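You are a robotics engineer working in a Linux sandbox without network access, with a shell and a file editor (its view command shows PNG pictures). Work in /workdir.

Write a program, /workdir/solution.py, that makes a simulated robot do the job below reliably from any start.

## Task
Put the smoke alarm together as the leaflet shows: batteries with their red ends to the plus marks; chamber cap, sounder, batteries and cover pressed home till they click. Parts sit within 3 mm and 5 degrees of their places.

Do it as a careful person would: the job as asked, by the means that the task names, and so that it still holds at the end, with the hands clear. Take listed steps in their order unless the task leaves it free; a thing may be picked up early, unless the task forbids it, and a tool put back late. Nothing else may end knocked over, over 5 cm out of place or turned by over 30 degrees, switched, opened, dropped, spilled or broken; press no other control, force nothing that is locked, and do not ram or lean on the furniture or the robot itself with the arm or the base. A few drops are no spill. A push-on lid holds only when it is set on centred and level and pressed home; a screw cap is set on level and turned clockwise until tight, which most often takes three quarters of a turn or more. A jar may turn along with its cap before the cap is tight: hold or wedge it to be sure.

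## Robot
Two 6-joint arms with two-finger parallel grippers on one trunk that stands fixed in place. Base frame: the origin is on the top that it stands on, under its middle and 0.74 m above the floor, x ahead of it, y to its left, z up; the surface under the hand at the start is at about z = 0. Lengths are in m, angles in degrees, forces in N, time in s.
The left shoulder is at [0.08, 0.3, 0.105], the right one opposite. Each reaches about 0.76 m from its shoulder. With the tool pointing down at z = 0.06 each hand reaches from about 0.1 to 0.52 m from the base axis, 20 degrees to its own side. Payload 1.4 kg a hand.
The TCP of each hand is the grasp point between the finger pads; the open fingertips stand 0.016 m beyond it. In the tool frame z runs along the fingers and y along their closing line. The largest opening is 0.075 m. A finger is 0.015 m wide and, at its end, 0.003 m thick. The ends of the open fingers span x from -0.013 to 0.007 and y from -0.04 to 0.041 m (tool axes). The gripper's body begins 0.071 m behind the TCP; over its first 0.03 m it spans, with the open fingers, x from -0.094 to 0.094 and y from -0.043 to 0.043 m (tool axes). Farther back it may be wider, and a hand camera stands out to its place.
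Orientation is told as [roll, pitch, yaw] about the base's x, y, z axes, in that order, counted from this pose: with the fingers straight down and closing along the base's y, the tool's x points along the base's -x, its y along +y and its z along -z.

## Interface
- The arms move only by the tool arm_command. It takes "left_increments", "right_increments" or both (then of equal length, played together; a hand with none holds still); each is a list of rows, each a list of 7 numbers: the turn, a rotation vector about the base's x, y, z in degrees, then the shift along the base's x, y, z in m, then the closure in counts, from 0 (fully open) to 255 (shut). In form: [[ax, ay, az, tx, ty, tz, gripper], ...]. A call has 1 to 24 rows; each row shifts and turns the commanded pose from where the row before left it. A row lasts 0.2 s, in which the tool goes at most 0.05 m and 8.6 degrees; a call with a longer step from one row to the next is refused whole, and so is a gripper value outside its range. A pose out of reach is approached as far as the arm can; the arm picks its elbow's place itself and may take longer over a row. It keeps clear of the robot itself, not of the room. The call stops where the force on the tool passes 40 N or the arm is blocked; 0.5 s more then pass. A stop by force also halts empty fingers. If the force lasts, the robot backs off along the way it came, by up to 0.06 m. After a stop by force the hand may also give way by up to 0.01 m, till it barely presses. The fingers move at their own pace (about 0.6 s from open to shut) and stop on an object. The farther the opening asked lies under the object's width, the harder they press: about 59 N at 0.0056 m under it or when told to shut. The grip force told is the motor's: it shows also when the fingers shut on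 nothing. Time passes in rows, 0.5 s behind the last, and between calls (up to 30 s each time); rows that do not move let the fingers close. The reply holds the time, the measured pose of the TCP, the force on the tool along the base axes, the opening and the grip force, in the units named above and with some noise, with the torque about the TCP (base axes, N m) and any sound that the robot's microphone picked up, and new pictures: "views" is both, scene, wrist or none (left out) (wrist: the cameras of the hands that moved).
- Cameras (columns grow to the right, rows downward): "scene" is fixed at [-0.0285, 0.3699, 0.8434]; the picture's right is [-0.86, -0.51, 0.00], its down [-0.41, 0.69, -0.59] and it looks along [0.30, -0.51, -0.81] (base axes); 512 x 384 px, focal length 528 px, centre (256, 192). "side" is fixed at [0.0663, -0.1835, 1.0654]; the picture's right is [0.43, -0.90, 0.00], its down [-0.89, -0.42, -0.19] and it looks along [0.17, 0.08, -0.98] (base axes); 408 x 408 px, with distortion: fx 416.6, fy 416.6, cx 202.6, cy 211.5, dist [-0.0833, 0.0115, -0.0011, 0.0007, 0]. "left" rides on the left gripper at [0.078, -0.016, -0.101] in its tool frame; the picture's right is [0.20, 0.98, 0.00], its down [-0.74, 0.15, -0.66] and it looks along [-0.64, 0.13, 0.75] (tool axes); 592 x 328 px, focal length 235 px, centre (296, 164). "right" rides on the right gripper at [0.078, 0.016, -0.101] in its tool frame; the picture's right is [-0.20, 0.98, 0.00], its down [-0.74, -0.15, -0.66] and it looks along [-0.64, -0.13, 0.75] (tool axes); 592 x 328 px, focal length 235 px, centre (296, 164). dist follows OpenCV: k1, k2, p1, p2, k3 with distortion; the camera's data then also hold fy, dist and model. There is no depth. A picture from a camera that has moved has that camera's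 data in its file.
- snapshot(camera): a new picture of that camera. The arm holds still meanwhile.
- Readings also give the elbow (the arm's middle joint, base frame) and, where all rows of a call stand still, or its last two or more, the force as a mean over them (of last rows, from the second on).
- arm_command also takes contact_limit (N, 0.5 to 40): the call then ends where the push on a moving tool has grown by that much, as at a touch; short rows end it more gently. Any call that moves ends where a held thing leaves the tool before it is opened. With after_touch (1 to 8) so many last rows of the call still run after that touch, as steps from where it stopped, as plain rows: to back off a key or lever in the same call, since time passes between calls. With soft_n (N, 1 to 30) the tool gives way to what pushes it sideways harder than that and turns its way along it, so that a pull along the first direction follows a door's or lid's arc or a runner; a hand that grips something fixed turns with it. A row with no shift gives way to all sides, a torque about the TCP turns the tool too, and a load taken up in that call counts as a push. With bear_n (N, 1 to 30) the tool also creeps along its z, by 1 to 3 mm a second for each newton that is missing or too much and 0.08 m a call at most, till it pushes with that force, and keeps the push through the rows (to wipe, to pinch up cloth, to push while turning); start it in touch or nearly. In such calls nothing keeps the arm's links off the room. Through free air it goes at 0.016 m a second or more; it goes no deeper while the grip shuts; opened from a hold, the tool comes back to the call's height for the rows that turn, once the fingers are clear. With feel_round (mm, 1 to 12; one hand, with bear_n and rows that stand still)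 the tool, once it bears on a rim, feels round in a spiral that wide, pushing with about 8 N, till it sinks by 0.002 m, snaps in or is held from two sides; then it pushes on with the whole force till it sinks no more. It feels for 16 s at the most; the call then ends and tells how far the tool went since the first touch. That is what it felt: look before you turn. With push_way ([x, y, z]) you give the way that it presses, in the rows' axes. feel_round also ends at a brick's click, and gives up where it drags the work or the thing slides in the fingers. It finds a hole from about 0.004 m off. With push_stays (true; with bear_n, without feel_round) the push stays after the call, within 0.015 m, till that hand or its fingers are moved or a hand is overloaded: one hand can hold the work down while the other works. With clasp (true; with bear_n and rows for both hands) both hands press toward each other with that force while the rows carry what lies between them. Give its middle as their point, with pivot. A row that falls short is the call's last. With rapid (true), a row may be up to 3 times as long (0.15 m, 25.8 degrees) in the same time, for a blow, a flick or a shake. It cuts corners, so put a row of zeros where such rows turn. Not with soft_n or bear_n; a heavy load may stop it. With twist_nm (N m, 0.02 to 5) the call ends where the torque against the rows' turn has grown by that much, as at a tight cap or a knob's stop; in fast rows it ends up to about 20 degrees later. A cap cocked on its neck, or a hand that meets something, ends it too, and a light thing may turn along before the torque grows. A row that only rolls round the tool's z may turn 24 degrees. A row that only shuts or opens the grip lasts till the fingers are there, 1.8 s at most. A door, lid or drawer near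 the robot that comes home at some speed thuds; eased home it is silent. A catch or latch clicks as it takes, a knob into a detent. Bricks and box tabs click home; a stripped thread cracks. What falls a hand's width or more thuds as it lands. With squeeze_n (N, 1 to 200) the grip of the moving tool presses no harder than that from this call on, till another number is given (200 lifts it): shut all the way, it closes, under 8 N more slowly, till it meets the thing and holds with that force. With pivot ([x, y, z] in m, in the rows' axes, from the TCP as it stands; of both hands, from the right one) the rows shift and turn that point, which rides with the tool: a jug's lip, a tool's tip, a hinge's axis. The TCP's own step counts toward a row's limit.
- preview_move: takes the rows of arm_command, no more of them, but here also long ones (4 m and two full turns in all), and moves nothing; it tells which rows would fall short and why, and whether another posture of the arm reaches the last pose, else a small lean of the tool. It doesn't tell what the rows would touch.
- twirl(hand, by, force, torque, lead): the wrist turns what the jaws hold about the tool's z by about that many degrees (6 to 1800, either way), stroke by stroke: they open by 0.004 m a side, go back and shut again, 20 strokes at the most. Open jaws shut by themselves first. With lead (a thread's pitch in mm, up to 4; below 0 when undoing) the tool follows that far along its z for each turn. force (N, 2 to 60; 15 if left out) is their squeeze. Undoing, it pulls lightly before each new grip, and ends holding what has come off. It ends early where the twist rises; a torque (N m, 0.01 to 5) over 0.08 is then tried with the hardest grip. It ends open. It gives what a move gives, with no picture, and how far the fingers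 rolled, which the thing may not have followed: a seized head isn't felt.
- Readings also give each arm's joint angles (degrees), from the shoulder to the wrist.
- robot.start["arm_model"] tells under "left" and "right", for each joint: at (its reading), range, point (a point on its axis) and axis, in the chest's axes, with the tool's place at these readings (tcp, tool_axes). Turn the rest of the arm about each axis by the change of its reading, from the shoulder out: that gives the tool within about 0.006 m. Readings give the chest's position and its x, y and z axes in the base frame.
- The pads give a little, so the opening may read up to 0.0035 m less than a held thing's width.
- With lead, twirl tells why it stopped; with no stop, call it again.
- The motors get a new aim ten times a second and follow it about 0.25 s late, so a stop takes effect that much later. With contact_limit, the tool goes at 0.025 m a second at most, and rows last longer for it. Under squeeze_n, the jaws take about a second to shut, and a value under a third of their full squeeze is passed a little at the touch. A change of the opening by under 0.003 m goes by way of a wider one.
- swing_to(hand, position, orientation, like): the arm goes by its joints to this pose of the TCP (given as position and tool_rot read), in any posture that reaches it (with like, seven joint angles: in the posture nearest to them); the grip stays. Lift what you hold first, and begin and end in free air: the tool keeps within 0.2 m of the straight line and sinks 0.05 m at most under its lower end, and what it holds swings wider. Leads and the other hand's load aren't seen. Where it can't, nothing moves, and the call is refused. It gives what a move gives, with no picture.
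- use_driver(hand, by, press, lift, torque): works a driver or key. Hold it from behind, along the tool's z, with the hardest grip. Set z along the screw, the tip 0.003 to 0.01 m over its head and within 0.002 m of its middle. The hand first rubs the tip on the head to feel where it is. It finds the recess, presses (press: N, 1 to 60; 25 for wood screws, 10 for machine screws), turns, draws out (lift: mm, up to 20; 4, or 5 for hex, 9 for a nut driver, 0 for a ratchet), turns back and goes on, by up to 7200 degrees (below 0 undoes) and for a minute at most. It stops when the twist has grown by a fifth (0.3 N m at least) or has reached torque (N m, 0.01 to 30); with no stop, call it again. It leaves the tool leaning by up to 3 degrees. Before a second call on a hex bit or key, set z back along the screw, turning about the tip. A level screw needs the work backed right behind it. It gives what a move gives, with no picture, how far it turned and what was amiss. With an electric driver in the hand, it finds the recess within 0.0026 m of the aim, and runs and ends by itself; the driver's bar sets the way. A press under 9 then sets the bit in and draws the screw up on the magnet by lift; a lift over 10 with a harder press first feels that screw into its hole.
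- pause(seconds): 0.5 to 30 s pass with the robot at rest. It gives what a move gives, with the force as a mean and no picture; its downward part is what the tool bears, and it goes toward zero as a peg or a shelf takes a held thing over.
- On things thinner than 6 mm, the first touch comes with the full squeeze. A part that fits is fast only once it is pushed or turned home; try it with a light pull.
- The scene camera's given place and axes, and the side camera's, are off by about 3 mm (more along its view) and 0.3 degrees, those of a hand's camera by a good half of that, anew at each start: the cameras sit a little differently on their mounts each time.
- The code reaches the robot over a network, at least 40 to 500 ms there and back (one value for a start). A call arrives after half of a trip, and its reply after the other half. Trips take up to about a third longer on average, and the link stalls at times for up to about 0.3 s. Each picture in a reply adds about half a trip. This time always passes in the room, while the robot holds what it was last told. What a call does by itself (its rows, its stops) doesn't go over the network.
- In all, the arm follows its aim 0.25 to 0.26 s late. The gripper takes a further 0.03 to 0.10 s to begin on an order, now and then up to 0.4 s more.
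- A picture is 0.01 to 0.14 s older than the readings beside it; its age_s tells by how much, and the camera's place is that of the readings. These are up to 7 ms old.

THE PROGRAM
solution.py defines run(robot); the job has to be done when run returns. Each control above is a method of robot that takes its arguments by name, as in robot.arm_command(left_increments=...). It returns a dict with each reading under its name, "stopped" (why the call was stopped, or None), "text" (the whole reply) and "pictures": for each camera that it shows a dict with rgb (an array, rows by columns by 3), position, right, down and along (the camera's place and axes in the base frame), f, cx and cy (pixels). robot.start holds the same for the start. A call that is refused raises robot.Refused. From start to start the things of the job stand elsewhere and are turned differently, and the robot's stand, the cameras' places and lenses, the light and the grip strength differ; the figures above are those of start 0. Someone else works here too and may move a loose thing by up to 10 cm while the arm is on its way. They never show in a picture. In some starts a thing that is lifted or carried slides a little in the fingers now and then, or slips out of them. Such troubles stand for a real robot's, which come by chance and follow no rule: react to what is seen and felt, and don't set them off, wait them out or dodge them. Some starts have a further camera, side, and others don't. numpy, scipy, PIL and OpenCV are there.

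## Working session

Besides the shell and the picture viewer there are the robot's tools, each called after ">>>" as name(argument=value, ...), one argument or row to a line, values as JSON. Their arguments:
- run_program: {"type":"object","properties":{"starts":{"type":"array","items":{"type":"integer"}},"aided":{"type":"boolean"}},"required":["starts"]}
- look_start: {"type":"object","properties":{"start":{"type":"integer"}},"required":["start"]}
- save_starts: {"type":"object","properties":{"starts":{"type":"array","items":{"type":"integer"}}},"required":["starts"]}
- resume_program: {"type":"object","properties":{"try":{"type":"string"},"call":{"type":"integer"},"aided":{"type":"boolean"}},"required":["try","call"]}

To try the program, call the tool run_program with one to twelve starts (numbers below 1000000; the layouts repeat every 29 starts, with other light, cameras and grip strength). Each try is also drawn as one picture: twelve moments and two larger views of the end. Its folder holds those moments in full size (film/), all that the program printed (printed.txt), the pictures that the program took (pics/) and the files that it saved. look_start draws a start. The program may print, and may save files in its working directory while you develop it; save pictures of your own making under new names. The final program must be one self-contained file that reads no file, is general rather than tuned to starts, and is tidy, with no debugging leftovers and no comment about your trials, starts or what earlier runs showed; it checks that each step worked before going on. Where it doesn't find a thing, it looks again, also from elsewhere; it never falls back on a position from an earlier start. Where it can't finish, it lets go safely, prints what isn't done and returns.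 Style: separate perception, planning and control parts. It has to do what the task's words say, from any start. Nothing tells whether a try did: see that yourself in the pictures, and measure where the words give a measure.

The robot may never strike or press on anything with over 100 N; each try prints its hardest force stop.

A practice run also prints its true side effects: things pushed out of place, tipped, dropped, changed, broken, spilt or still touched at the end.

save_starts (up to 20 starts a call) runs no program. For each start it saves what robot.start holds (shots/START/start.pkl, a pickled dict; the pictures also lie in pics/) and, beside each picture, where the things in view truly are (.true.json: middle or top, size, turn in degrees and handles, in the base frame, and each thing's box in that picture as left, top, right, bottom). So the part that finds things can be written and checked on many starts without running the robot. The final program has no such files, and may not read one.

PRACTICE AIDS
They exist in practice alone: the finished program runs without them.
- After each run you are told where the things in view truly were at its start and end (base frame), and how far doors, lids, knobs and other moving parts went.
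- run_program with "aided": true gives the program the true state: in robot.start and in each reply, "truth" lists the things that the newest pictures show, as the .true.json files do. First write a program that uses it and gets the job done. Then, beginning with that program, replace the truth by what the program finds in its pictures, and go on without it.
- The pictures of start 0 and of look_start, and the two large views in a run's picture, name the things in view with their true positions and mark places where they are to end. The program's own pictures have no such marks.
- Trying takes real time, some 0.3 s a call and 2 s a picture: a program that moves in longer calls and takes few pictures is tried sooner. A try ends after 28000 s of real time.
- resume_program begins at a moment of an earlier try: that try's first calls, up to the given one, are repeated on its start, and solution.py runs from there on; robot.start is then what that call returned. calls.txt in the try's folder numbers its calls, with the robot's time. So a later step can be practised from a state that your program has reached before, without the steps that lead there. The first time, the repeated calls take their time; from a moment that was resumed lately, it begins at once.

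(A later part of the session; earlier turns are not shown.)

```bash
cd /workdir && cat src/f_job.py
```

```text
from e_control import *  # BUILD-DROP
from notes import note  # BUILD-DROP


# =============================================================================
# The job
# =============================================================================

# Where a part is tried until it goes in: off its seat along and across the camera's line of sight.
PROBES = ((0, 0), (0, 0), (1.5, 0), (-1.5, 0), (0, 1.5), (0, -1.5), (3, 0), (-3, 0))
# A part that needs bedding down is pressed once more if it ends higher than this over its seat.
PROUD = 2.0
ATTEMPTS = 24


class Job:
    def __init__(self, robot):
        self.robot, self.bench = robot, Bench([Arm(robot, name) for name in SIDES])
        self.main = self.working = self.plan = None
        self.corrections = {name: np.eye(4) for name in robot.start["pictures"] if name not in SIDES}

    # ---- getting about

    def travel(self, arm, goal, onward=()):
        """Takes an arm to the goal by the first route that the robot allows, along with the postures that are to follow."""
        barred = []
        for legs in plan_routes(self.bench, arm, goal, 14 if arm.sightings else 22, barred):
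            barred.append(arm.first_barred(through(np.vstack([arm.aim, *legs, goal, *onward]))))
            if barred[-1] is None:
                return arm.follow(legs)
            if len(barred) > 30 or np.abs(through([goal, goal, *onward]) - barred[-1]).max(1).min() < 1:
                break
        raise Blocked("there is no free way for the %s arm" % arm.name)

    def open_hand(self, arm, opening):
        """Sets the empty fingers to an opening, after rising to where they have room for it."""
        way = finger_room(self.bench, arm, opening)
        if len(way) > 1 and arm.first_barred(through([arm.aim, *way])) is None:
            arm.follow([way])
        arm.grip(opening)

    def draw_in(self, arm):
        """Pulls a hand straight back toward its shoulder, through room that the arm already takes up."""
        reach = turn(Z, arm.side * arm.joints[0]) @ shift(150, 0, 150) @ tool_down(0, 0)
        arm.follow([[arm.joints, np.r_[arm.solve(shift(*shoulder(arm.side)[:2]) @ reach)[:5], arm.joints[5]]]])
        arm.home = arm.joints

    def park(self, arm):
        """Folds an arm up where it is in the least way."""
        bearing, radius = (axis.ravel() for axis in np.meshgrid(np.arange(-45, 46, 15), (170, 200, 230)))
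        tools = shift(*shoulder(arm.side)[:2]) @ turn(Z, arm.side * bearing) @ shift(radius - 44, 0, 130) @ DOWN
        joints = arm.solve(tools)
        merit = np.minimum(self.bench.clearance(arm, joints), 30) - 0.1 * np.abs(bearing + 15) - 0.02 * radius
        self.travel(arm, joints[np.argmax(np.where(joint_room(joints) > 3, merit, -999))])
        arm.home = arm.joints

    def hand_over(self, arm):
        """Makes room for an arm by parking the other, and calibrates it before its first use."""
        if self.working not in (None, arm):
            self.park(self.working)
        self.working = arm
        if not arm.calibrated:
            self.bench.take_stock(self.calibrate(arm))

    # ---- looking

    def fixed_views(self, pictures=None):
        """A view from each fixed camera: of the given pictures, or of new ones."""
        blockers = ROBOT_FEET + [solid for arm in self.bench.arms for solid in arm.solids()]
        views = [View((pictures or self.robot.snapshot(camera=name)["pictures"])[name]) for name in self.corrections]
        return [View(view.picture, correction @ view.T, blockers) for view, correction in zip(views, self.corrections.values())]

    def wrist_view(self, arm):
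        others = [solid for other in self.bench.arms if other is not arm for solid in other.solids()]
        return arm.look().behind(arm.solids()[:1] + others)

    def base_guesses(self, told):
        """Rough poses of the base: those that the fixed cameras told, then those found by turning the hand cameras about."""
        yield from (base for base in told if base is not None)
        for spin in (0, -15, -30, -75, -100, 30, 75):
            for arm in self.bench.arms:
                before = arm.joints
                arm.follow([[before, np.r_[before[:5], spin]]])
                base = glimpse_base(self.wrist_view(arm))
                arm.follow([[arm.joints, before]])
                if base is not None:
                    yield base

    def calibrate(self, arm):
        """Looks at the base from several sides to learn where the hand and its camera truly are.

        The main arm thereby also tells where the base is. Returns the views.
        """
        bench, views, visited = self.bench, [], []
        doubt = 15 if arm is self.main else 0.01
        arm.grip(OPENING)
        while len(arm.sightings) < 4 or not views:
            target = apply(bench.base, (0, 0, FLOOR))
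            options = viewpoints(bench, arm, target, (190, 230, 280, 350, 450), 15 if arm.sightings else 30)
            if len(views) > 8 or not len(options):
                raise Setback("the %s camera cannot make out the base" % arm.name)
            self.travel(arm, next_viewpoint(arm, options, target, visited))
            views.append(self.wrist_view(arm))
            visited.append(arm.joints)
            camera = sight(views[-1], bench.assembly(), bench.base, 8 if arm.sightings else 25)
            if camera is not None:
                arm.sightings.append((arm.joints, inv(camera) @ bench.base))
                bench.base = arm.calibrate_joints(bench.base, doubt)
        arm.calibrate_mount(views)
        bench.base, arm.calibrated = arm.calibrate_joints(bench.base, doubt), True
        note("calibrated", arm.name, arm.errors, bench.base[:2, 3], heading(bench.base[:3, X]))
        return [view.seen_from(arm.tool_at(joints) @ arm.mount) for view, joints in zip(views, visited)]

    def search_base(self, item):
        """Looks at the base from two sides for an item that may have fallen on it."""
        bench, arm, part, views, visited = self.bench, self.main, item.thing, [], []
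        colours = {solid.colour for solid in part.solids} - {None}
        alike = [solid for other in bench.fitted() for solid in placed(other.thing.solids, other.T) if solid.colour in colours]
        target = apply(bench.base, (0, 0, FLOOR))
        self.hand_over(arm)
        self.open_hand(arm, OPENING)
        options = viewpoints(bench, arm, target, (230, 280, 350), part.height + 10)
        for _ in range(2):
            self.travel(arm, next_viewpoint(arm, options, target, visited))
            visited.append(arm.joints)
            views.append(self.take_bearings(arm).behind(alike))
        item.T, item.doubt = find_fallen(views, part, bench.base), 4

    def seek(self, item):
        """Looks for an item with all cameras, from ever new places, until it shows."""
        bench, spots = self.bench, table_spots(self.bench)
        weights = np.ones(len(spots))
        for T in item.trace + item.misses[-1:]:
            weights += 30 * np.exp(-(norm(spots[:, :2] - T[:2, 3], axis=1) / 130) ** 2)
        arms = sorted(bench.arms, key=lambda arm: arm is not self.working)
        bench.take_stock(self.fixed_views())
        for arm in [arms[0]] * 4 + [arms[1]] * 3:
            if item.T is None:
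                self.hand_over(arm)
            if item.T is None:
                self.open_hand(arm, OPENING)
                posture = lookout(bench, arm, spots, weights)
                with suppress(Blocked):
                    self.travel(arm, posture)
                bench.take_stock([self.wrist_view(arm)] + self.fixed_views())
                weights = weights * np.where(in_sight(bench, arm, posture, spots), 0.05, 1)
                note("stock", "seek")
        if item.T is None:
            raise Setback("the %s cannot be found" % item.thing.name)

    def close_look(self, item, view, doubt):
        """Corrects the pose of a loose part from a view at close range; it may lie on the rest, which is too flat to hide it."""
        T, share = locate(view.behind(self.bench.solids(item, self.bench.rest)), item.thing, item.T, doubt)
        note("look", item, view, T, share)
        if share < 0.45:
            item.lose(item.T)
            self.bench.take_stock([view])
            raise Surprise("the %s is not where it was" % item.thing.name)
        before, item.T, item.doubt = item.T, T, 3
        if norm(gap(before, T)[3:]) > 90:
            raise Surprise("the %s lies the other way round" % item.thing.name)

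    def check_hold(self, arm, view):
        """Measures how the part sits in the fingers."""
        T, share = locate_held(View(view.picture, arm.mount, hand_solids(arm.opening)), arm.item.thing, arm.held)
        note("hold", arm, view, T, share)
        if share > 0.65:
            arm.hold(arm.item, T)

    def take_bearings(self, arm):
        """Ties the arm's model to the base as the camera sees it, and checks on what the hand holds."""
        view = arm.look()
        if arm.item:
            self.check_hold(arm, view)
            view = view.behind(placed(arm.item.thing.solids, arm.tool @ arm.held))
        camera = sight(view, self.bench.assembly(), self.bench.base, 3)
        note("bearings", arm, view, camera)
        if camera is None:
            return view
        arm.anchor(camera)
        return view.seen_from(camera)

    # ---- handling parts

    def pick(self, plan):
        arm, item, part, grip = plan.arm, plan.item, plan.item.thing, plan.grip
        item.T = plan.start
        self.open_hand(arm, plan.opening)
        descent = leaning(arm, shift(z=np.linspace(CRUISE + 4 - grip.tips[Z], -1, 5)) @ item.T @ grip.T)
        self.travel(arm, descent[0], descent[1:])
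        view = self.wrist_view(arm)
        item.doubt += 5
        self.bench.take_stock([view])
        note("stock", "hover")
        if distance(item.T, plan.start) > 30 or norm(gap(item.T, plan.start)[3:]) > 30:
            raise Surprise("the %s lies otherwise than thought" % part.name)
        self.close_look(item, view, 10)
        if not still_possible(self.bench, plan):
            raise Surprise("there is no room for the hand at the %s" % part.name)
        arm.settle(arm.tool_at(leaning(arm, shift(z=part.height + 6 - grip.tips[Z]) @ item.T @ grip.T)), 3, 3)
        self.close_look(item, arm.look(), 3)
        arm.step(shift(z=2) @ item.T @ grip.T)
        self.close_look(item, arm.look(), 1.5)
        arm.settle(item.T @ grip.T, 0.7)
        arm.grip(0)
        if abs(arm.opening + 1.6 - grip.width) > 2.5:
            raise Setback("the hand missed the %s" % part.name)
        plan.start, item.T = item.T @ grip.swing, None
        held = inv(arm.tool) @ plan.start
        arm.hold(item, shift(y=-apply(held, grip.tips)[Y]) @ held)
        arm.step(arm.tool_at(leaning(arm, shift(*drifts(self.bench, arm)[0] + (0, 0, 18)) @ arm.tool)))
        self.check_hold(arm, arm.look())
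        if plan.final and apply(inv(arm.held), (3, 0, FINGERTIP))[Z] < -2:
            raise Surprise("the %s sits too deep in the fingers" % part.name)

    def release(self, plan):
        arm, item = plan.arm, plan.item
        item.T, item.trust, item.doubt, item.slipped = arm.tool @ arm.held, 0.9, 6, False
        arm.hold(None, None)
        arm.grip(min(plan.grip.width + 7, OPENING))
        arm.step(arm.tool_at(leaning(arm, shift(z=item.thing.height + 12 - plan.grip.tips[Z]) @ arm.tool)))

    def height(self, arm, goal):
        return (inv(goal) @ arm.tool @ arm.held)[Z, 3]

    def lower(self, arm, goal, last):
        """Lowers the held part over a goal until it rests on something or is down to the last height."""
        stalls = 0
        while stalls < 2 and self.height(arm, goal) > last:
            before = self.height(arm, goal)
            arm.step(shift(z=before - 2.5) @ goal @ inv(arm.held), force=2 * stalls)
            stalls = stalls + 1 if before - self.height(arm, goal) < 0.7 else 0
            note("lower", arm, goal)

    def press(self, arm, seat):
        """Presses ever harder until the part has clicked and has then been bedded down, or until it gives way."""
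        for force in range(6, 27, 4):
            clicked = arm.clicks
            arm.step(shift(z=self.height(arm, seat) - 1) @ seat @ inv(arm.held), force=force)
            note("press %d" % force, arm, seat)
            if (clicked and force >= arm.item.thing.bedding) or self.height(arm, seat) < -5:
                break
        arm.step(arm.tool, force=1)

    def set_down(self, plan, goal):
        arm = plan.arm
        self.travel(arm, leaning(arm, shift(z=14) @ goal @ inv(arm.held)))
        self.check_hold(arm, arm.look())
        self.lower(arm, goal, -12)
        self.release(plan)
        plan.item.T = upright(goal)

    def put_aside(self, plan):
        """Puts a held part down where there is room for it or, with no way there, on what is under it."""
        arm = plan.arm
        for goal in resting_places(self.bench, plan)[:4]:
            with suppress(Blocked):
                return self.set_down(plan, goal)
        self.lower(arm, shift(z=-(arm.tool @ arm.held)[Z, 3]) @ arm.tool @ arm.held, -12)
        self.release(plan)

    def insert(self, plan):
        arm, item, part, seat = plan.arm, plan.item, plan.item.thing, plan.goal
        hovers = leaning(arm, shift(z=np.arange(part.lead_in + 12, 95, 4)) @ seat @ inv(arm.held))
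        self.travel(arm, hovers[np.argmax(self.bench.clearance(arm, hovers) > 7)])
        self.take_bearings(arm)
        if not still_fits(self.bench, plan):
            raise Surprise("the %s has swung in the fingers" % part.name)
        arm.clicks = 0
        for aside in PROBES:
            goal = shift(*apply(turn(Z, heading(arm.tool[:3, X])), (*aside, 0))) @ seat
            arm.step(shift(z=part.lead_in + 4) @ goal @ inv(arm.held))
            self.take_bearings(arm)
            arm.settle(shift(z=part.lead_in + 2) @ goal @ inv(arm.held), 0.4, 3)
            self.lower(arm, goal, -6 if part.clicks else 2)
            self.take_bearings(arm)
            if part.clicks and (arm.clicks or self.height(arm, seat) < part.catch):
                self.press(arm, seat)
                self.take_bearings(arm)
            note("seated", arm, seat)
            if arm.clicks if part.clicks else self.height(arm, seat) < part.catch:
                break
        else:
            raise Setback("the %s does not go in" % part.name)
        proud = part.bedding and self.height(arm, seat) > PROUD
        self.release(plan)
        self.confirm(arm, item, seat)
        if proud:
            self.bed(plan)
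            self.confirm(arm, item, seat)

    def bed(self, plan):
        """Takes a fresh, higher hold of a part that has clicked but stands proud, and presses it down."""
        arm, above = plan.arm, plan.arm.tool
        arm.settle(shift(z=2) @ plan.goal @ plan.grip.T, 0.7)
        arm.grip(0)
        note("bed", apply(inv(plan.goal) @ arm.tool, (3, 0, FINGERTIP)), arm.opening)
        for share in (0.5, 1):
            arm.step(shift(z=-1) @ arm.tool, force=share * plan.item.thing.bedding)
        arm.step(arm.tool, force=1)
        arm.grip(plan.grip.width + 7)
        arm.step(above)

    def confirm(self, arm, item, seat):
        """Counts a part as fitted if the camera shows it in its place, or if it has clicked and does not show out of place."""
        part = item.thing
        for rise in (0, 25):
            if rise:
                arm.step(arm.tool_at(leaning(arm, shift(z=rise) @ arm.tool)))
            item.T, item.fitted = seat, True
            view = self.take_bearings(arm)
            T, share = locate_seated(view, part, seat)
            note("look", item, view, T, share)
            if share > 0.42 and distance(T, seat) < 5 and norm(gap(T, seat)[3:]) < 4:
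                item.T = T if part is CIRCUIT else seat
                return
        if share > 0.42 or not part.clicks:
            item.fitted = False
            self.close_look(item, view, 8)
            raise Setback("the %s does not sit in its place" % part.name)

    def recover(self):
        """After a setback: puts down a part that is held, and opens a hand that holds nothing."""
        plan = self.plan
        if plan is None:
            return
        arm = plan.arm
        arm.rest()
        if arm.emptied:
            plan.item.lose(arm.tool @ arm.held)
            plan.item.slipped = True
            arm.hold(None, None)
        if arm.item:
            self.put_aside(plan)
        if arm.closure == 255:
            arm.grip(plan.opening)
        self.plan = None

    # ---- the steps

    def verify_base(self, guesses, views):
        """Calibrates the arm that is nearer to the base, going on to the next guess while none has been borne out."""
        bench = self.bench
        if not (self.main and self.main.sightings):
            base = next(guesses, None)
            if base is None:
                raise Setback("the base of the alarm cannot be seen")
            bench.base, bench.leaflet = base, find_leaflet(views, base)
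            for arm in bench.arms:
                arm.home = arm.joints
            self.main = self.working = min(bench.arms, key=lambda arm: norm(shoulder(arm.side) - base[:3, 3]))
        return self.calibrate(self.main)

    def prepare(self):
        """Draws the arms in, finds the base and the other things, and calibrates one arm."""
        bench, earlier = self.bench, self.fixed_views(self.robot.start["pictures"])
        for arm in bench.arms:
            self.draw_in(arm)
        views = self.fixed_views()
        told = [find_base(pair) for pair in zip(earlier, views)]
        guesses = self.base_guesses(told)
        close_views = self.persist(lambda: self.verify_base(guesses, views), 6, "the base could not be made out")
        for name, base in zip(self.corrections, told):
            if base is not None and distance(base, bench.base) < 30:
                self.corrections[name] = shift(*(bench.base - base)[:3, 3])
        bench.take_stock([View(view.picture, correction @ view.T, view.blockers)
                          for view, correction in zip(views, self.corrections.values())] + close_views)
        note("stock", "first")

    def advance(self, part, seat):
        """Takes a part to its seat or nearer to it. Returns whether it has been fitted."""
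        self.recover()
        item = min((item for item in self.bench.items if item.thing is part and not item.fitted),
                   key=lambda item: np.inf if item.T is None else distance(item.T, seat))
        if item.T is None and item.slipped:
            with suppress(Blocked):
                self.search_base(item)
        if item.T is None:
            self.seek(item)
        plan = plan_next(self.bench, self.main, item, seat) or plan_nearby(self.bench, self.main, item, seat)
        if plan is None:
            item.lose(item.T)
            raise Setback("the %s seems to be out of reach" % part.name)
        if not plan.arm.calibrated:
            self.hand_over(plan.arm)
            return False
        self.hand_over(plan.arm)
        self.plan = plan
        note("plan", plan)
        try:
            self.pick(plan)
            if plan.final:
                self.insert(plan)
            else:
                self.set_down(plan, plan.goal)
        except Setback as setback:
            if not isinstance(setback, Surprise):
                item.failures.append(plan.arm.solve((plan.goal if plan.arm.item else plan.start) @ plan.grip.T))
            raise
        self.plan = None
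        return item.fitted

    def persist(self, action, attempts, complaint):
        """Repeats an action, whatever goes wrong in it, until it gives a result."""
        for _ in range(attempts):
            try:
                result = action()
                if result:
                    return result
            except Exception as trouble:
                print("Setback: %s." % trouble)
                note("Setback:", trouble, "" if isinstance(trouble, Setback) else __import__("traceback").format_exc())
        raise Setback(complaint)

    def install(self, part, host, place):
        count, seat = len(self.bench.fitted()), self.bench.seat(host, place)
        self.persist(lambda: len(self.bench.fitted()) > count or self.advance(part, seat),
                     ATTEMPTS, "the %s could not be fitted" % part.name)

    def withdraw(self):
        """Lets go of whatever is held and takes the hand clear."""
        self.recover()
        if self.working:
            self.park(self.working)
        return True

    def finish(self):
        try:
            self.persist(self.withdraw, 4, "the hand could not be taken clear")
        except Setback as setback:
            print("Stopped: %s." % setback)
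            for arm in self.bench.arms:
                arm.grip(min(arm.opening + 10, OPENING))


def run(robot):
    job = Job(robot)
    try:
        job.prepare()
        for step in STEPS:
            job.install(*step)
        print("The smoke alarm is assembled.")
    except Setback as setback:
        left = [part.name for part, _, _ in STEPS[len(job.bench.fitted()):]]
        print("Stopped: %s. Not fitted: %s." % (setback, ", ".join(left)))
    finally:
        job.finish()
```

```bash
cd /workdir && cat src/c_perception.py
```

```text
from b_things import *  # BUILD-DROP
from notes import note  # BUILD-DROP


# =============================================================================
# Perception
# =============================================================================

# Colours as log red/green, log blue/green and log brightness, taken relative to the
# table's: the middle and the spread of each.
COLOURS = {
    "table": ((0, 0, -0.1), (0.04, 0.04, 0.35)),
    "wood": ((0.11, -0.3, 0.15), (0.06, 0.12, 0.35)),
    "white": ((-0.16, 0.08, 0.72), (0.05, 0.05, 0.25)),
    "cream": ((-0.08, -0.14, 0.45), (0.045, 0.08, 0.4)),
    "dark": ((-0.16, 0.1, -0.65), (0.055, 0.055, 0.5)),
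    "green": ((-0.7, -0.28, -0.1), (0.25, 0.15, 0.4)),
    "blue": ((-0.5, 0.6, 0), (0.22, 0.2, 0.45)),
    "red": ((0.85, 0.02, -0.3), (0.35, 0.17, 0.55)),
}
TABLE_TINT = np.array([0.2, -0.14, 4.5])
PALETTE = list(COLOURS) + ["glint"]


class View:
    """A picture, the pose of its camera, and the solids known to stand in its way."""

    def __init__(self, picture, T=None, blockers=()):
        self.picture, self.rgb = picture, np.asarray(picture["rgb"], np.float32)
        self.focal = np.array([picture["f"], picture.get("fy", picture["f"])])
        self.centre = np.array([picture["cx"], picture["cy"]]) - 0.5
        self.distortion = picture.get("dist")
        if T is None:
            axes = np.c_[picture["right"], picture["down"], picture["along"]]
            T = pose(Rotation.from_matrix(axes).as_matrix(), 1000 * np.array(picture["position"]))
        self.T, self.blockers = T, list(blockers)

    @property
    def eye(self):
        return self.T[:3, 3]

    def project(self, points):
        local = apply(inv(self.T), points)
        flat = np.where(local[..., 2:] > 10, local[..., :2] / np.maximum(local[..., 2:], 10), 5.0)
        if self.distortion is not None:
            k1, k2, p1, p2, k3 = self.distortion
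            x, y, r2 = flat[..., :1], flat[..., 1:], np.minimum((flat ** 2).sum(-1, keepdims=True), 2)
            flat = (flat * (1 + r2 * (k1 + r2 * (k2 + r2 * k3)) + 2 * (p1 * y + p2 * x)) + r2 * (p2, p1))
        return flat * self.focal + self.centre

    def rays(self, pixels):
        flat = (np.asarray(pixels, float) - self.centre) / self.focal
        if self.distortion is not None:
            flat = cv2.undistortPoints(flat[:, None], np.eye(3), np.array(self.distortion, float))[:, 0]
        return np.c_[flat, np.ones(len(flat))] @ self.T[:3, :3].T

    def behind(self, solids):
        """The same view with more in its way."""
        return View(self.picture, self.T, self.blockers + list(solids))

    def seen_from(self, T):
        """The same view, with the camera and what is in its way moved to where it truly was."""
        return View(self.picture, T, placed(self.blockers, T @ inv(self.T)))

    def doubt(self, point):
        """How far off a place on the table may be when it is told from this view."""
        return 2 + 0.008 * norm(self.eye - point) ** 2 / self.eye[Z]

    def inside(self, pixels, border=0):
        return ((pixels >= border) & (pixels < np.array(self.rgb.shape[1::-1]) - 1 - border)).all(-1)

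    def pick(self, image, points):
        """The values of an image of this view at the points; zero outside it."""
        pixels = self.project(points)
        column, row = np.moveaxis(np.clip(pixels + 0.5, 0, np.array(image.shape[1::-1]) - 1).astype(int), -1, 0)
        return image[row, column] * self.inside(pixels)[..., None]

    def sees(self, points, margin=1.5):
        return self.inside(self.project(points), 3) & ~hidden(self.eye, points, self.blockers, margin)

    def tints(self):
        r, g, b = np.log(self.rgb + 6).transpose(2, 0, 1)
        return np.dstack([r - g, b - g, (r + g + b) / 3])

    @cached_property
    def table_tint(self):
        """The tint of the table: the one that, with the wood and the greys that go with it, accounts for most of the picture."""
        tints = self.tints()[::6, ::6].reshape(-1, 3)

        def likeness(middles, spread):
            return np.exp(-(((tints - middles[..., None, :]) / spread) ** 2).sum(-1))

        casts = np.mgrid[-0.24:0.25:0.04, -0.24:0.25:0.04, 0.1:1].reshape(3, -1).T
        table, wood, grey = (likeness(TABLE_TINT + casts + COLOURS[name][0], (0.05, 0.06, depth)).mean(1) ** 0.5
                             for name, depth in (("table", 0.5), ("wood", 0.5), ("white", 9)))
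        mode = TABLE_TINT + casts[np.argmax((table + 0.7 * wood + 0.7 * grey) * np.exp(-2 * norm(casts, axis=1) ** 2))]
        for _ in range(5):
            weights = likeness(mode, (0.05, 0.05, 0.3)) * likeness(TABLE_TINT, (9, 9, 0.6))
            mode = (weights @ tints + mode) / (weights.sum() + 1)
        return mode

    @cached_property
    def balanced(self):
        """The picture without its camera's colour cast."""
        red, blue, _ = TABLE_TINT - self.table_tint
        return self.rgb * np.exp([red, 0, blue], dtype=np.float32)

    @cached_property
    def colours(self):
        """For each pixel, the chance of each colour of the palette; a glint is a thin light line."""
        tints = self.tints() - self.table_tint.astype(np.float32)
        odds = np.dstack([(1 + (((tints - middle) / spread) ** 2).sum(-1) / 4) ** -4
                          for middle, spread in np.array(list(COLOURS.values()), np.float32)])
        chances = odds / (odds.sum(-1, keepdims=True) + 1e-3)
        ridges = cv2.morphologyEx(cv2.GaussianBlur(tints[..., 2] + tints[..., 1], None, 0.6), cv2.MORPH_TOPHAT, np.ones((13, 13)))
        return np.dstack([chances, np.clip(ridges / 0.3 - 0.3, 0, 1) * (1 - chances[..., 0])])

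    @cached_property
    def open(self):
        """1 for each pixel that no blocker covers, else 0."""
        return self.uncovered(self.blockers)

    def uncovered(self, solids):
        mask = np.ones(self.rgb.shape[:2], np.uint8)
        for solid in solids:
            corners = apply(inv(self.T), solid.corners)
            ahead, behind = corners[corners[:, Z] > 20], corners[corners[:, Z] <= 20, None]
            cuts = behind + (ahead - behind) * (20 - behind[..., Z:]) / (ahead - behind)[..., Z:]
            if len(ahead):
                pixels = self.project(apply(self.T, np.vstack([ahead, *cuts])))
                cv2.fillConvexPoly(mask, cv2.convexHull(pixels.round().astype(np.int32)), 0)
        return mask.astype(np.float32)


def scattered(low, high, count):
    """Points spread evenly over a rectangle."""
    return low + np.subtract(high, low) * (np.arange(1, count + 1)[:, None] * (0.7549, 0.5698) % 1)


def patches(view, thing, T, count):
    """Points of the thing that show a known colour and points just outside its silhouette.

    Returns them in the thing's frame with a weight for each colour of the palette; the
    weighted chances of those colours add up to 1 where the thing shows perfectly.
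    """
    back = inv(T)
    eye = apply(back, view.eye)
    pixel = norm(eye) / view.focal[0]
    rim = pixel + max(0.16 * thing.radius, 5.0, 3 * pixel)
    pixels = view.project(apply(T, thing.corners))
    rays = view.rays(scattered(pixels.min(0) - 1.2 * rim / pixel, pixels.max(0) + 1.2 * rim / pixel, count))
    ends = eye + 4 * norm(eye) * rays @ back[:3, :3].T
    depths, blur, fringe = (np.array([solid.entry(eye, ends, margin) for solid in thing.solids]) for margin in (0, pixel, rim))
    depth, shown = depths.min(0), np.array([str(solid.colour) for solid in thing.solids])[depths.argmin(0)]
    hit = np.isfinite(depth)
    around = np.isfinite(fringe.min(0)) & ~np.isfinite(blur.min(0))
    level = (thing.corners.mean(0) - eye) @ (ends - eye).T / ((ends - eye) ** 2).sum(1)
    points = eye + (ends - eye) * np.where(hit, depth, level)[:, None]
    weights = np.zeros((len(points), len(PALETTE)), np.float32)
    for colour in set(shown[hit]) & set(PALETTE):
        mine = hit & (shown == colour)
        weights[mine, PALETTE.index(colour)] = mine.sum() ** -0.5
    weights /= max(weights.sum(), 1e-6)
    weights[around] = -weights.sum(0) / max(around.sum(), 1)
    used = weights.any(1)
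    return points[used], weights[used]


class Matcher:
    """Rates how well the colours of a view agree with a thing near a given pose.

    With a lone weight, that much of the rating asks for bare table all round the thing.
    """

    def __init__(self, view, thing, T, lone=0.0, count=520):
        self.view = view
        self.points, weights = patches(view, thing, T, count)
        self.shares = np.c_[np.maximum(weights, 0).sum(1), np.maximum(-weights, 0).sum(1)]
        weights[:, 0] += lone * self.shares[:, 1]
        used = np.flatnonzero(weights.any(0))
        self.weights, self.lone = weights[:, used], lone
        self.image = np.dstack([view.colours[..., used] * view.open[..., None], view.open])

    def rating(self, poses):
        """The rating of each pose, and the share of the thing that is in sight there."""
        values = self.view.pick(self.image, apply(poses, self.points))
        agreement = np.einsum("...pc,pc->...p", values[..., :-1], self.weights) @ (self.shares > 0)
        seen = values[..., -1] @ self.shares
        return (agreement / np.maximum(seen, 0.2)).sum(-1) - self.lone, seen.min(-1)


def search(rate, T, spread, rounds=8, count=240, seed=0):
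    """The best rated pose about T, by drawing ever closer round the best draws."""
    random = np.random.default_rng(seed)
    middle, scatter = np.zeros(6), np.diag(np.square(spread, dtype=float))
    for turn_number in range(rounds):
        steps = random.multivariate_normal(middle, scatter, count * (4 if turn_number == 0 else 1))
        merit = rate(nudged(T, steps)) - 0.004 * ((steps / np.maximum(spread, 1e-6)) ** 2).sum(1)
        best = steps[np.argsort(-merit)[:count // 10]]
        middle, scatter = best.mean(0), 0.25 * scatter + np.cov(best.T)
    T = nudged(T, middle)
    return T, float(rate(T))


def find_edges(view, outline, reach):
    """For samples of edges in the view's frame: the normals and the pixels where the edges are."""
    pixels = view.project(outline[:, :3])
    along = view.project(outline[:, :3] + 0.1 * outline[:, 3:6]) - pixels
    along /= norm(along, axis=1, keepdims=True) + 1e-9
    normals = along[:, ::-1] * (-1, 1)
    across = view.project(outline[:, :3] + 0.1 * outline[:, 6:9]) - pixels
    normals *= np.where((across * normals).sum(1) < 0, -1, 1)[:, None]
    half = max(3, int(reach))
    offsets = np.arange(-4 * reach - half - 1, 4 * reach + half + 1.01) / 4
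    profile = 0
    for aside in (-1, 0, 1):
        grid = ((pixels + aside * along)[:, None] + offsets[:, None] * normals[:, None]).astype(np.float32)
        profile = profile + cv2.remap(view.balanced, grid, None, cv2.INTER_CUBIC, borderMode=cv2.BORDER_REPLICATE) / 3
    rise, offsets, change = profile[:, 2 * half:] - profile[:, :-2 * half], offsets[half:-half], outline[:, 9:]
    strength = np.where(change.any(1)[:, None], np.einsum("nsc,nc->ns", rise, change), norm(rise, axis=2) / 1.7)
    peak = (strength * np.exp(-0.5 * (offsets / reach) ** 2))[:, 1:-1].argmax(1) + 1
    before, top, after = (strength[np.arange(len(peak)), peak + k] for k in (-1, 0, 1))
    offset = offsets[peak] + 0.25 * np.clip((before - after) / (2 * (before - 2 * top + after) - 1e-6), -1, 1)
    found = (top > 4) & (np.abs(offset) < reach - 0.3)
    return found, normals, pixels + offset[:, None] * normals


def visible_outline(view, thing, T):
    eye = apply(inv(T), view.eye)
    outline = thing.outline(eye)
    return outline[~hidden(eye, outline[:, :3], thing.solids, -0.6) & view.sees(apply(T, outline[:, :3]))]


def fit(views, thing, guess, spread, reaches=(6, 4, 2.5, 2), start=None, axes=np.eye(3)):
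    """The pose that lays the thing's outline on the edges in the views, and the share that it meets.

    The spread tells how far the pose may lie from the guess, along and about the axes.
    """
    T, share = guess if start is None else start, 0.0
    stiffness = np.kron(np.eye(2), axes) / np.square(spread) @ np.kron(np.eye(2), axes.T)
    probes = np.vstack([np.zeros(6), 0.01 * np.eye(6)])
    for reach in reaches:
        matches, total = [], 0
        for view in views:
            outline = visible_outline(view, thing, T)
            if len(outline):
                found, normals, pixels = find_edges(view, moved(outline, T), reach)
                matches.append((view, outline[found, :3], normals[found], pixels[found]))
                total += len(outline)
        if total < 12:
            return T, 0.0
        for _ in range(5):
            misses = np.hstack([((view.project(apply(nudged(T, probes), points)) - pixels) * normals).sum(-1)
                                for view, points, normals, pixels in matches])
            slopes = (misses[1:] - misses[0]) / 0.01
            weighted = slopes / (1 + (5 * misses[0] / reach) ** 2) / (0.3 * reach) ** 2
            T = nudged(T, -np.linalg.solve(weighted @ slopes.T + stiffness,
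                                           weighted @ misses[0] + stiffness @ gap(guess, T)))
        share = (np.abs(misses[0]) < 0.7).sum() / total
    return T, share


def sight(view, thing, T, doubt):
    """The camera's pose as told by a fixed thing at T in its picture, or None."""
    spread = np.array([1, 1, 1, 0.4, 0.4, 0.4]) * doubt
    seen, share = fit([view], thing, T, spread, (8, 5, 3, 2, 2))
    for seed in range(3):
        if share < 0.75:
            start, _ = search(joint_rating([view], thing, T), T, doubt * np.array([1, 1, 0.6, 0.15, 0.15, 0.2]), seed=seed)
            seen, share = max((seen, share), fit([view], thing, T, spread, (14, 10, 7, 5, 3, 2, 2), start),
                              key=lambda result: result[1])
    return T @ inv(seen) @ view.T if share > 0.65 else None


def joint_rating(views, thing, T):
    """A rating of poses near T over all views, each counting as far as it shows the thing."""
    matchers = [Matcher(view, thing, T) for view in views]

    def rate(poses):
        ratings, shares = np.moveaxis([matcher.rating(poses) for matcher in matchers], 1, 0)
        return (ratings * shares).sum(0) / np.maximum(shares.sum(0), 0.7)

    return rate


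def print_rating(views):
    """A rating of poses of the leaflet: how well its light and dark fields go with the brightness seen."""
    points = np.vstack([scattered((x0, y0), (x1, y1), 24) for x0, x1, y0, y1, _ in PRINT])
    points = np.maximum(apply(SHEET, np.c_[points, np.zeros(len(points))]), (-999, -999, 0))
    shades = np.repeat([field[-1] for field in PRINT], 24)
    maps = [np.dstack([np.clip(view.tints()[..., 2] - view.table_tint[2], -0.1, 1), view.open]) for view in views]

    def rate(poses):
        total, in_sight = 0, 0
        for view, levels in zip(views, maps):
            light, seen = np.moveaxis(view.pick(levels, apply(poses, points)), -1, 0)
            count = seen.sum(-1, keepdims=True) + 1e-6
            a, b = (seen * (each - (seen * each).sum(-1, keepdims=True) / count) for each in (light, shades))
            total += (a * b).sum(-1) / np.sqrt(((a * a).sum(-1) + 0.5) * ((b * b).sum(-1) + 20)) * seen.mean(-1)
            in_sight += seen.mean(-1)
        return total / np.maximum(in_sight, 0.5)

    return rate


def sweep(rate, frame, xs, ys, yaws):
    """The best rated pose among those standing on a grid in the frame."""
    x, y, yaw = (axis.ravel() for axis in np.meshgrid(xs, ys, yaws))
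    poses = frame @ standing(x, y, yaw)
    return poses[np.argmax(np.concatenate([rate(batch) for batch in np.array_split(poses, len(poses) // 1000 + 1)]))]


def guess_base(views):
    """The pose on the table at which the colours of the views suit the base best."""
    ray = views[0].T[:3, Z]
    middle = np.clip((views[0].eye - ray * views[0].eye[Z] / min(ray[Z], -0.3))[:2], (200, -350), (450, 350))
    T = sweep(joint_rating(views, BASE, standing(*middle)), np.eye(4),
              np.arange(120, 521, 20), np.arange(-440, 441, 20), np.arange(-75, 91, 15))
    return search(joint_rating(views, BASE, T), T, (15, 15, 0, 0, 0, 6), 6, 100)[0]


def find_base(views):
    """The pose of the base as views of one fixed camera show it, or None."""
    guess = guess_base(views)
    T, share = best_fit(fit(views, BASE, guess, (12, 12, 0.01, 0.01, 0.01, 5), (5, 3, 2, 2), guess @ turn(Z, yaw))
                        for yaw in (0, -4, 4, -8, 8))
    return T if share > 0.45 else None


def glimpse_base(view):
    """The rough pose of the base as the camera of an uncalibrated hand shows it, or None."""
    for guess in guess_base([view]) @ turn(Z, np.array([0, -20, 20, -40, 40])):
        camera = sight(view, BASE, guess, 25)
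        if camera is not None and view.seen_from(camera).sees(apply(guess, ring_points(BAY_X, RIM, 12))).mean() > 0.3:
            return upright(view.T @ inv(camera) @ guess)


def find_leaflet(views, base):
    rate = print_rating(views)
    T = sweep(rate, base, np.arange(200, 361, 10), np.arange(-240, 241, 12), np.arange(-24, 25, 4))
    T, rating = search(rate, T, (10, 10, 0, 0, 0, 4), 6, 100)
    return fit(views, LEAFLET, T, (4, 4, 0.01, 0.01, 0.01, 2), (4, 3, 2))[0] if rating > 0.6 else None


def blobs(view, thing, base, count):
    """Places where the view shows a patch of the thing's main colour and size amid bare table."""
    colour, size, height, _ = HALLMARKS[thing]
    x, y = np.mgrid[-380:421:4, -600:601:4]
    places = apply(base, np.dstack([x, y, np.full(x.shape, height)]))
    chances = np.dstack([view.colours[..., PALETTE.index(colour)], 1 - view.colours[..., 0]])
    levels = view.pick(chances * view.open[..., None], places)
    inner, outer = (cv2.GaussianBlur(levels, None, width * size) for width in (0.15, 0.45))
    response = (inner[..., 0] - outer[..., 0]) * (1 - outer[..., 1]) ** 2
    peaks = (response == cv2.dilate(response, np.ones((size // 2 + 3,) * 2))) & (response > 0.02)
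    return places[peaks][np.argsort(-response[peaks])[:count], :2]


def right_way_round(view, thing, T):
    """The pose of a thing; that of a battery is turned end for end if its red band shows on the other side."""
    if thing is not BATTERY:
        return T
    poses = np.array([T, T @ END_FOR_END])
    bands = apply(poses, np.c_[scattered((-4, -25), (4, -12), 40), np.full(40, 13)])
    here, there = (np.mean(view.pick(view.colours, band)[:, PALETTE.index("red")] * view.sees(band)) for band in bands)
    return poses[int(there > here + 0.3)]


def examine(view, thing, place):
    """The best pose of a thing that stands near the place, and its rating."""
    size, trials = HALLMARKS[thing][1], []
    steps = np.linspace(-0.8, 0.8, 9 if thing.round else 7) * size
    for yaw in [0] if thing.round else range(0, 360, 60):
        rate = lone_rating(view, thing, standing(*place, yaw), 200)
        T = sweep(rate, standing(*place, yaw), steps, steps, [0] if thing.round else (-20, 0, 20))
        trials.append((rate(T), T))
    T = right_way_round(view, thing, max(trials, key=lambda trial: trial[0])[1])
    return search(lone_rating(view, thing, T), T, (0.2 * size, 0.2 * size, 0, 0, 0, 10 * (not thing.round)), 4, 40)


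def lone_rating(view, thing, T, count=520):
    """A rating of poses near T for a thing that lies by itself on the table."""
    matcher = Matcher(view, thing, T, 0.6, count)

    def rate(poses):
        rating, seen = matcher.rating(poses)
        return rating - np.maximum(0.7 - seen, 0)

    return rate


def find_things(view, base, wanted):
    """Those of the wanted things that a view shows, each with its pose and rating.

    What has been found is masked in the view for the things that follow.
    """
    found = []
    for thing in filter(wanted.count, HALLMARKS):
        trials = [examine(view, thing, place) for place in blobs(view, thing, base, 10 if thing is SCREEN else 4)]
        for T, rating in sorted(trials, key=lambda trial: -trial[1]):
            kept = [U for other, U, _ in found if other is thing]
            if rating > HALLMARKS[thing][3] and len(kept) < wanted.count(thing) and all(distance(T, U) > 28 for U in kept):
                found.append((thing, T, rating))
                view.open = view.open * cv2.erode(view.uncovered(placed(thing.solids, T)), np.ones((3, 3)))
    return found


def best_fit(fits):
    return max(fits, key=lambda result: result[1])


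def find_fallen(views, part, base):
    """The pose of a part that lies on the base or leans on it, as views from several sides show it, or None."""
    size, spread, trials = HALLMARKS[part][1], (6, 6, 6, 10, 10, 0.01 if part.round else 12), []
    xs, ys = (np.arange(-half - size, half + size, max(size / 4, 7)) for half in BOARD_HALF)
    for yaw, height in product([0] if part.round else range(0, 360, 60), (9, 20, 31, 42, 53)):
        frame = base @ shift(z=height)
        T = sweep(joint_rating(views, part, frame @ turn(Z, yaw)), frame, xs, ys, (yaw - 15, yaw + 15))
        trials.append(search(joint_rating(views, part, T), T, spread, 5, 80))
    starts = [right_way_round(views[0], part, T) for T, _ in sorted(trials, key=lambda trial: -trial[1])[:6]]
    T, share = best_fit(fit(views, part.on_any_ground(), T, spread, (10, 7, 5, 3, 2, 2)) for T in starts)
    if part is BATTERY:
        T = T @ CELL_AXES @ turn(Z, -heading(T[Z, [Z, X]])) @ inv(CELL_AXES)
    note("fallen", part, views, T, share, joint_rating(views, part, T)(T))
    return T if share > 0.5 and T[Z, 3] > 4 and joint_rating(views, part, T)(T) > 0.38 else None


def refit(view, thing, calm, spread, axes, least=0.7, gain=0.12):
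    """A fit that may stray by the spread from a calm one, if that is clearly better; else the calm one."""
    T, share = calm
    if share + gain > 1:
        return calm
    steps = np.random.default_rng(0).normal(size=(10, 6)) * spread @ np.kron(np.eye(2), axes.T)
    loose = best_fit(fit([view], thing, T, spread, (8, 5, 3, 2, 2), nudged(T, 0.7 * step), axes) for step in steps)
    return loose if loose[1] > max(share + gain, least) else calm


def locate(view, part, T, doubt):
    """The pose of a part that stands near T, and the share of its outline that the view bears out.

    While the doubt is great, the share is zero where the colours are not the part's, as with a battery the other way round.
    """
    start, depths, spin = T, (0,), 0.01 if part.round else doubt
    if doubt > 2:
        start, _ = search(joint_rating([view], part, T), T, (doubt, doubt, 0.3 * doubt, 0, 0, 0.5 * spin))
        depths = (0, -5, 5, -10, 10)
    spread = (doubt + 2, doubt + 2, min(doubt, 6) + 1, 0.5, 0.5, spin)
    ray = (start[:3, 3] - view.eye) / norm(start[:3, 3] - view.eye)
    calm = best_fit(fit([view], part, T, spread, (5, 3, 2, 2), shift(*ray * depth) @ start) for depth in depths)
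    T, share = refit(view, part, calm, (3, 3, 3, 7, 0.3, 2), T[:3, :3]) if part is BATTERY else calm
    T = right_way_round(view, part, T)
    return T, share * (doubt < 5 or joint_rating([view], part, T)(T) > 0.38)


def locate_held(view, part, T):
    """The same for a part in the fingers, with the view and the poses in the tool's frame.

    A slide across the line of sight shows plainly; one along it takes much better proof.
    The circuit board hangs by one end and may also have swung a long way.
    """
    spin = 0.01 if part.round else 1.5
    calm = fit([view], part.in_hand, T, (1.5, 1.5, 0.5, 0.3, 1, spin))
    across = refit(view, part.in_hand, calm, (4, 1, 0.5, 0.3, 1.5, spin), turn(Y, -33)[:3, :3])
    best = refit(view, part.in_hand, across, (4, 1, 4, 0.3, 7, spin), np.eye(3), 0.85, 0.25)
    if part is CIRCUIT and best[1] < 0.68:
        spread = (7, 5, 7, 3, 10, 7)
        starts = [search(joint_rating([view], part, T), T, spread, seed=seed)[0] for seed in range(3)]
        best = best_fit([best] + [fit([view], part, T, spread, (8, 5, 3, 2, 2), start) for start in starts])
    return best


def locate_seated(view, part, seat):
    """The same for a part that has been let go at its seat."""
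    spread, reaches = ((0.7, 0.7, 1.5, 0.5, 0.5, 0.1), (4, 3, 2)) if part is SCREEN else ((2, 2, 2, 1, 1, 1), (6, 4, 2.5, 2))
    return fit([view], part.in_place, seat, spread, reaches)
```

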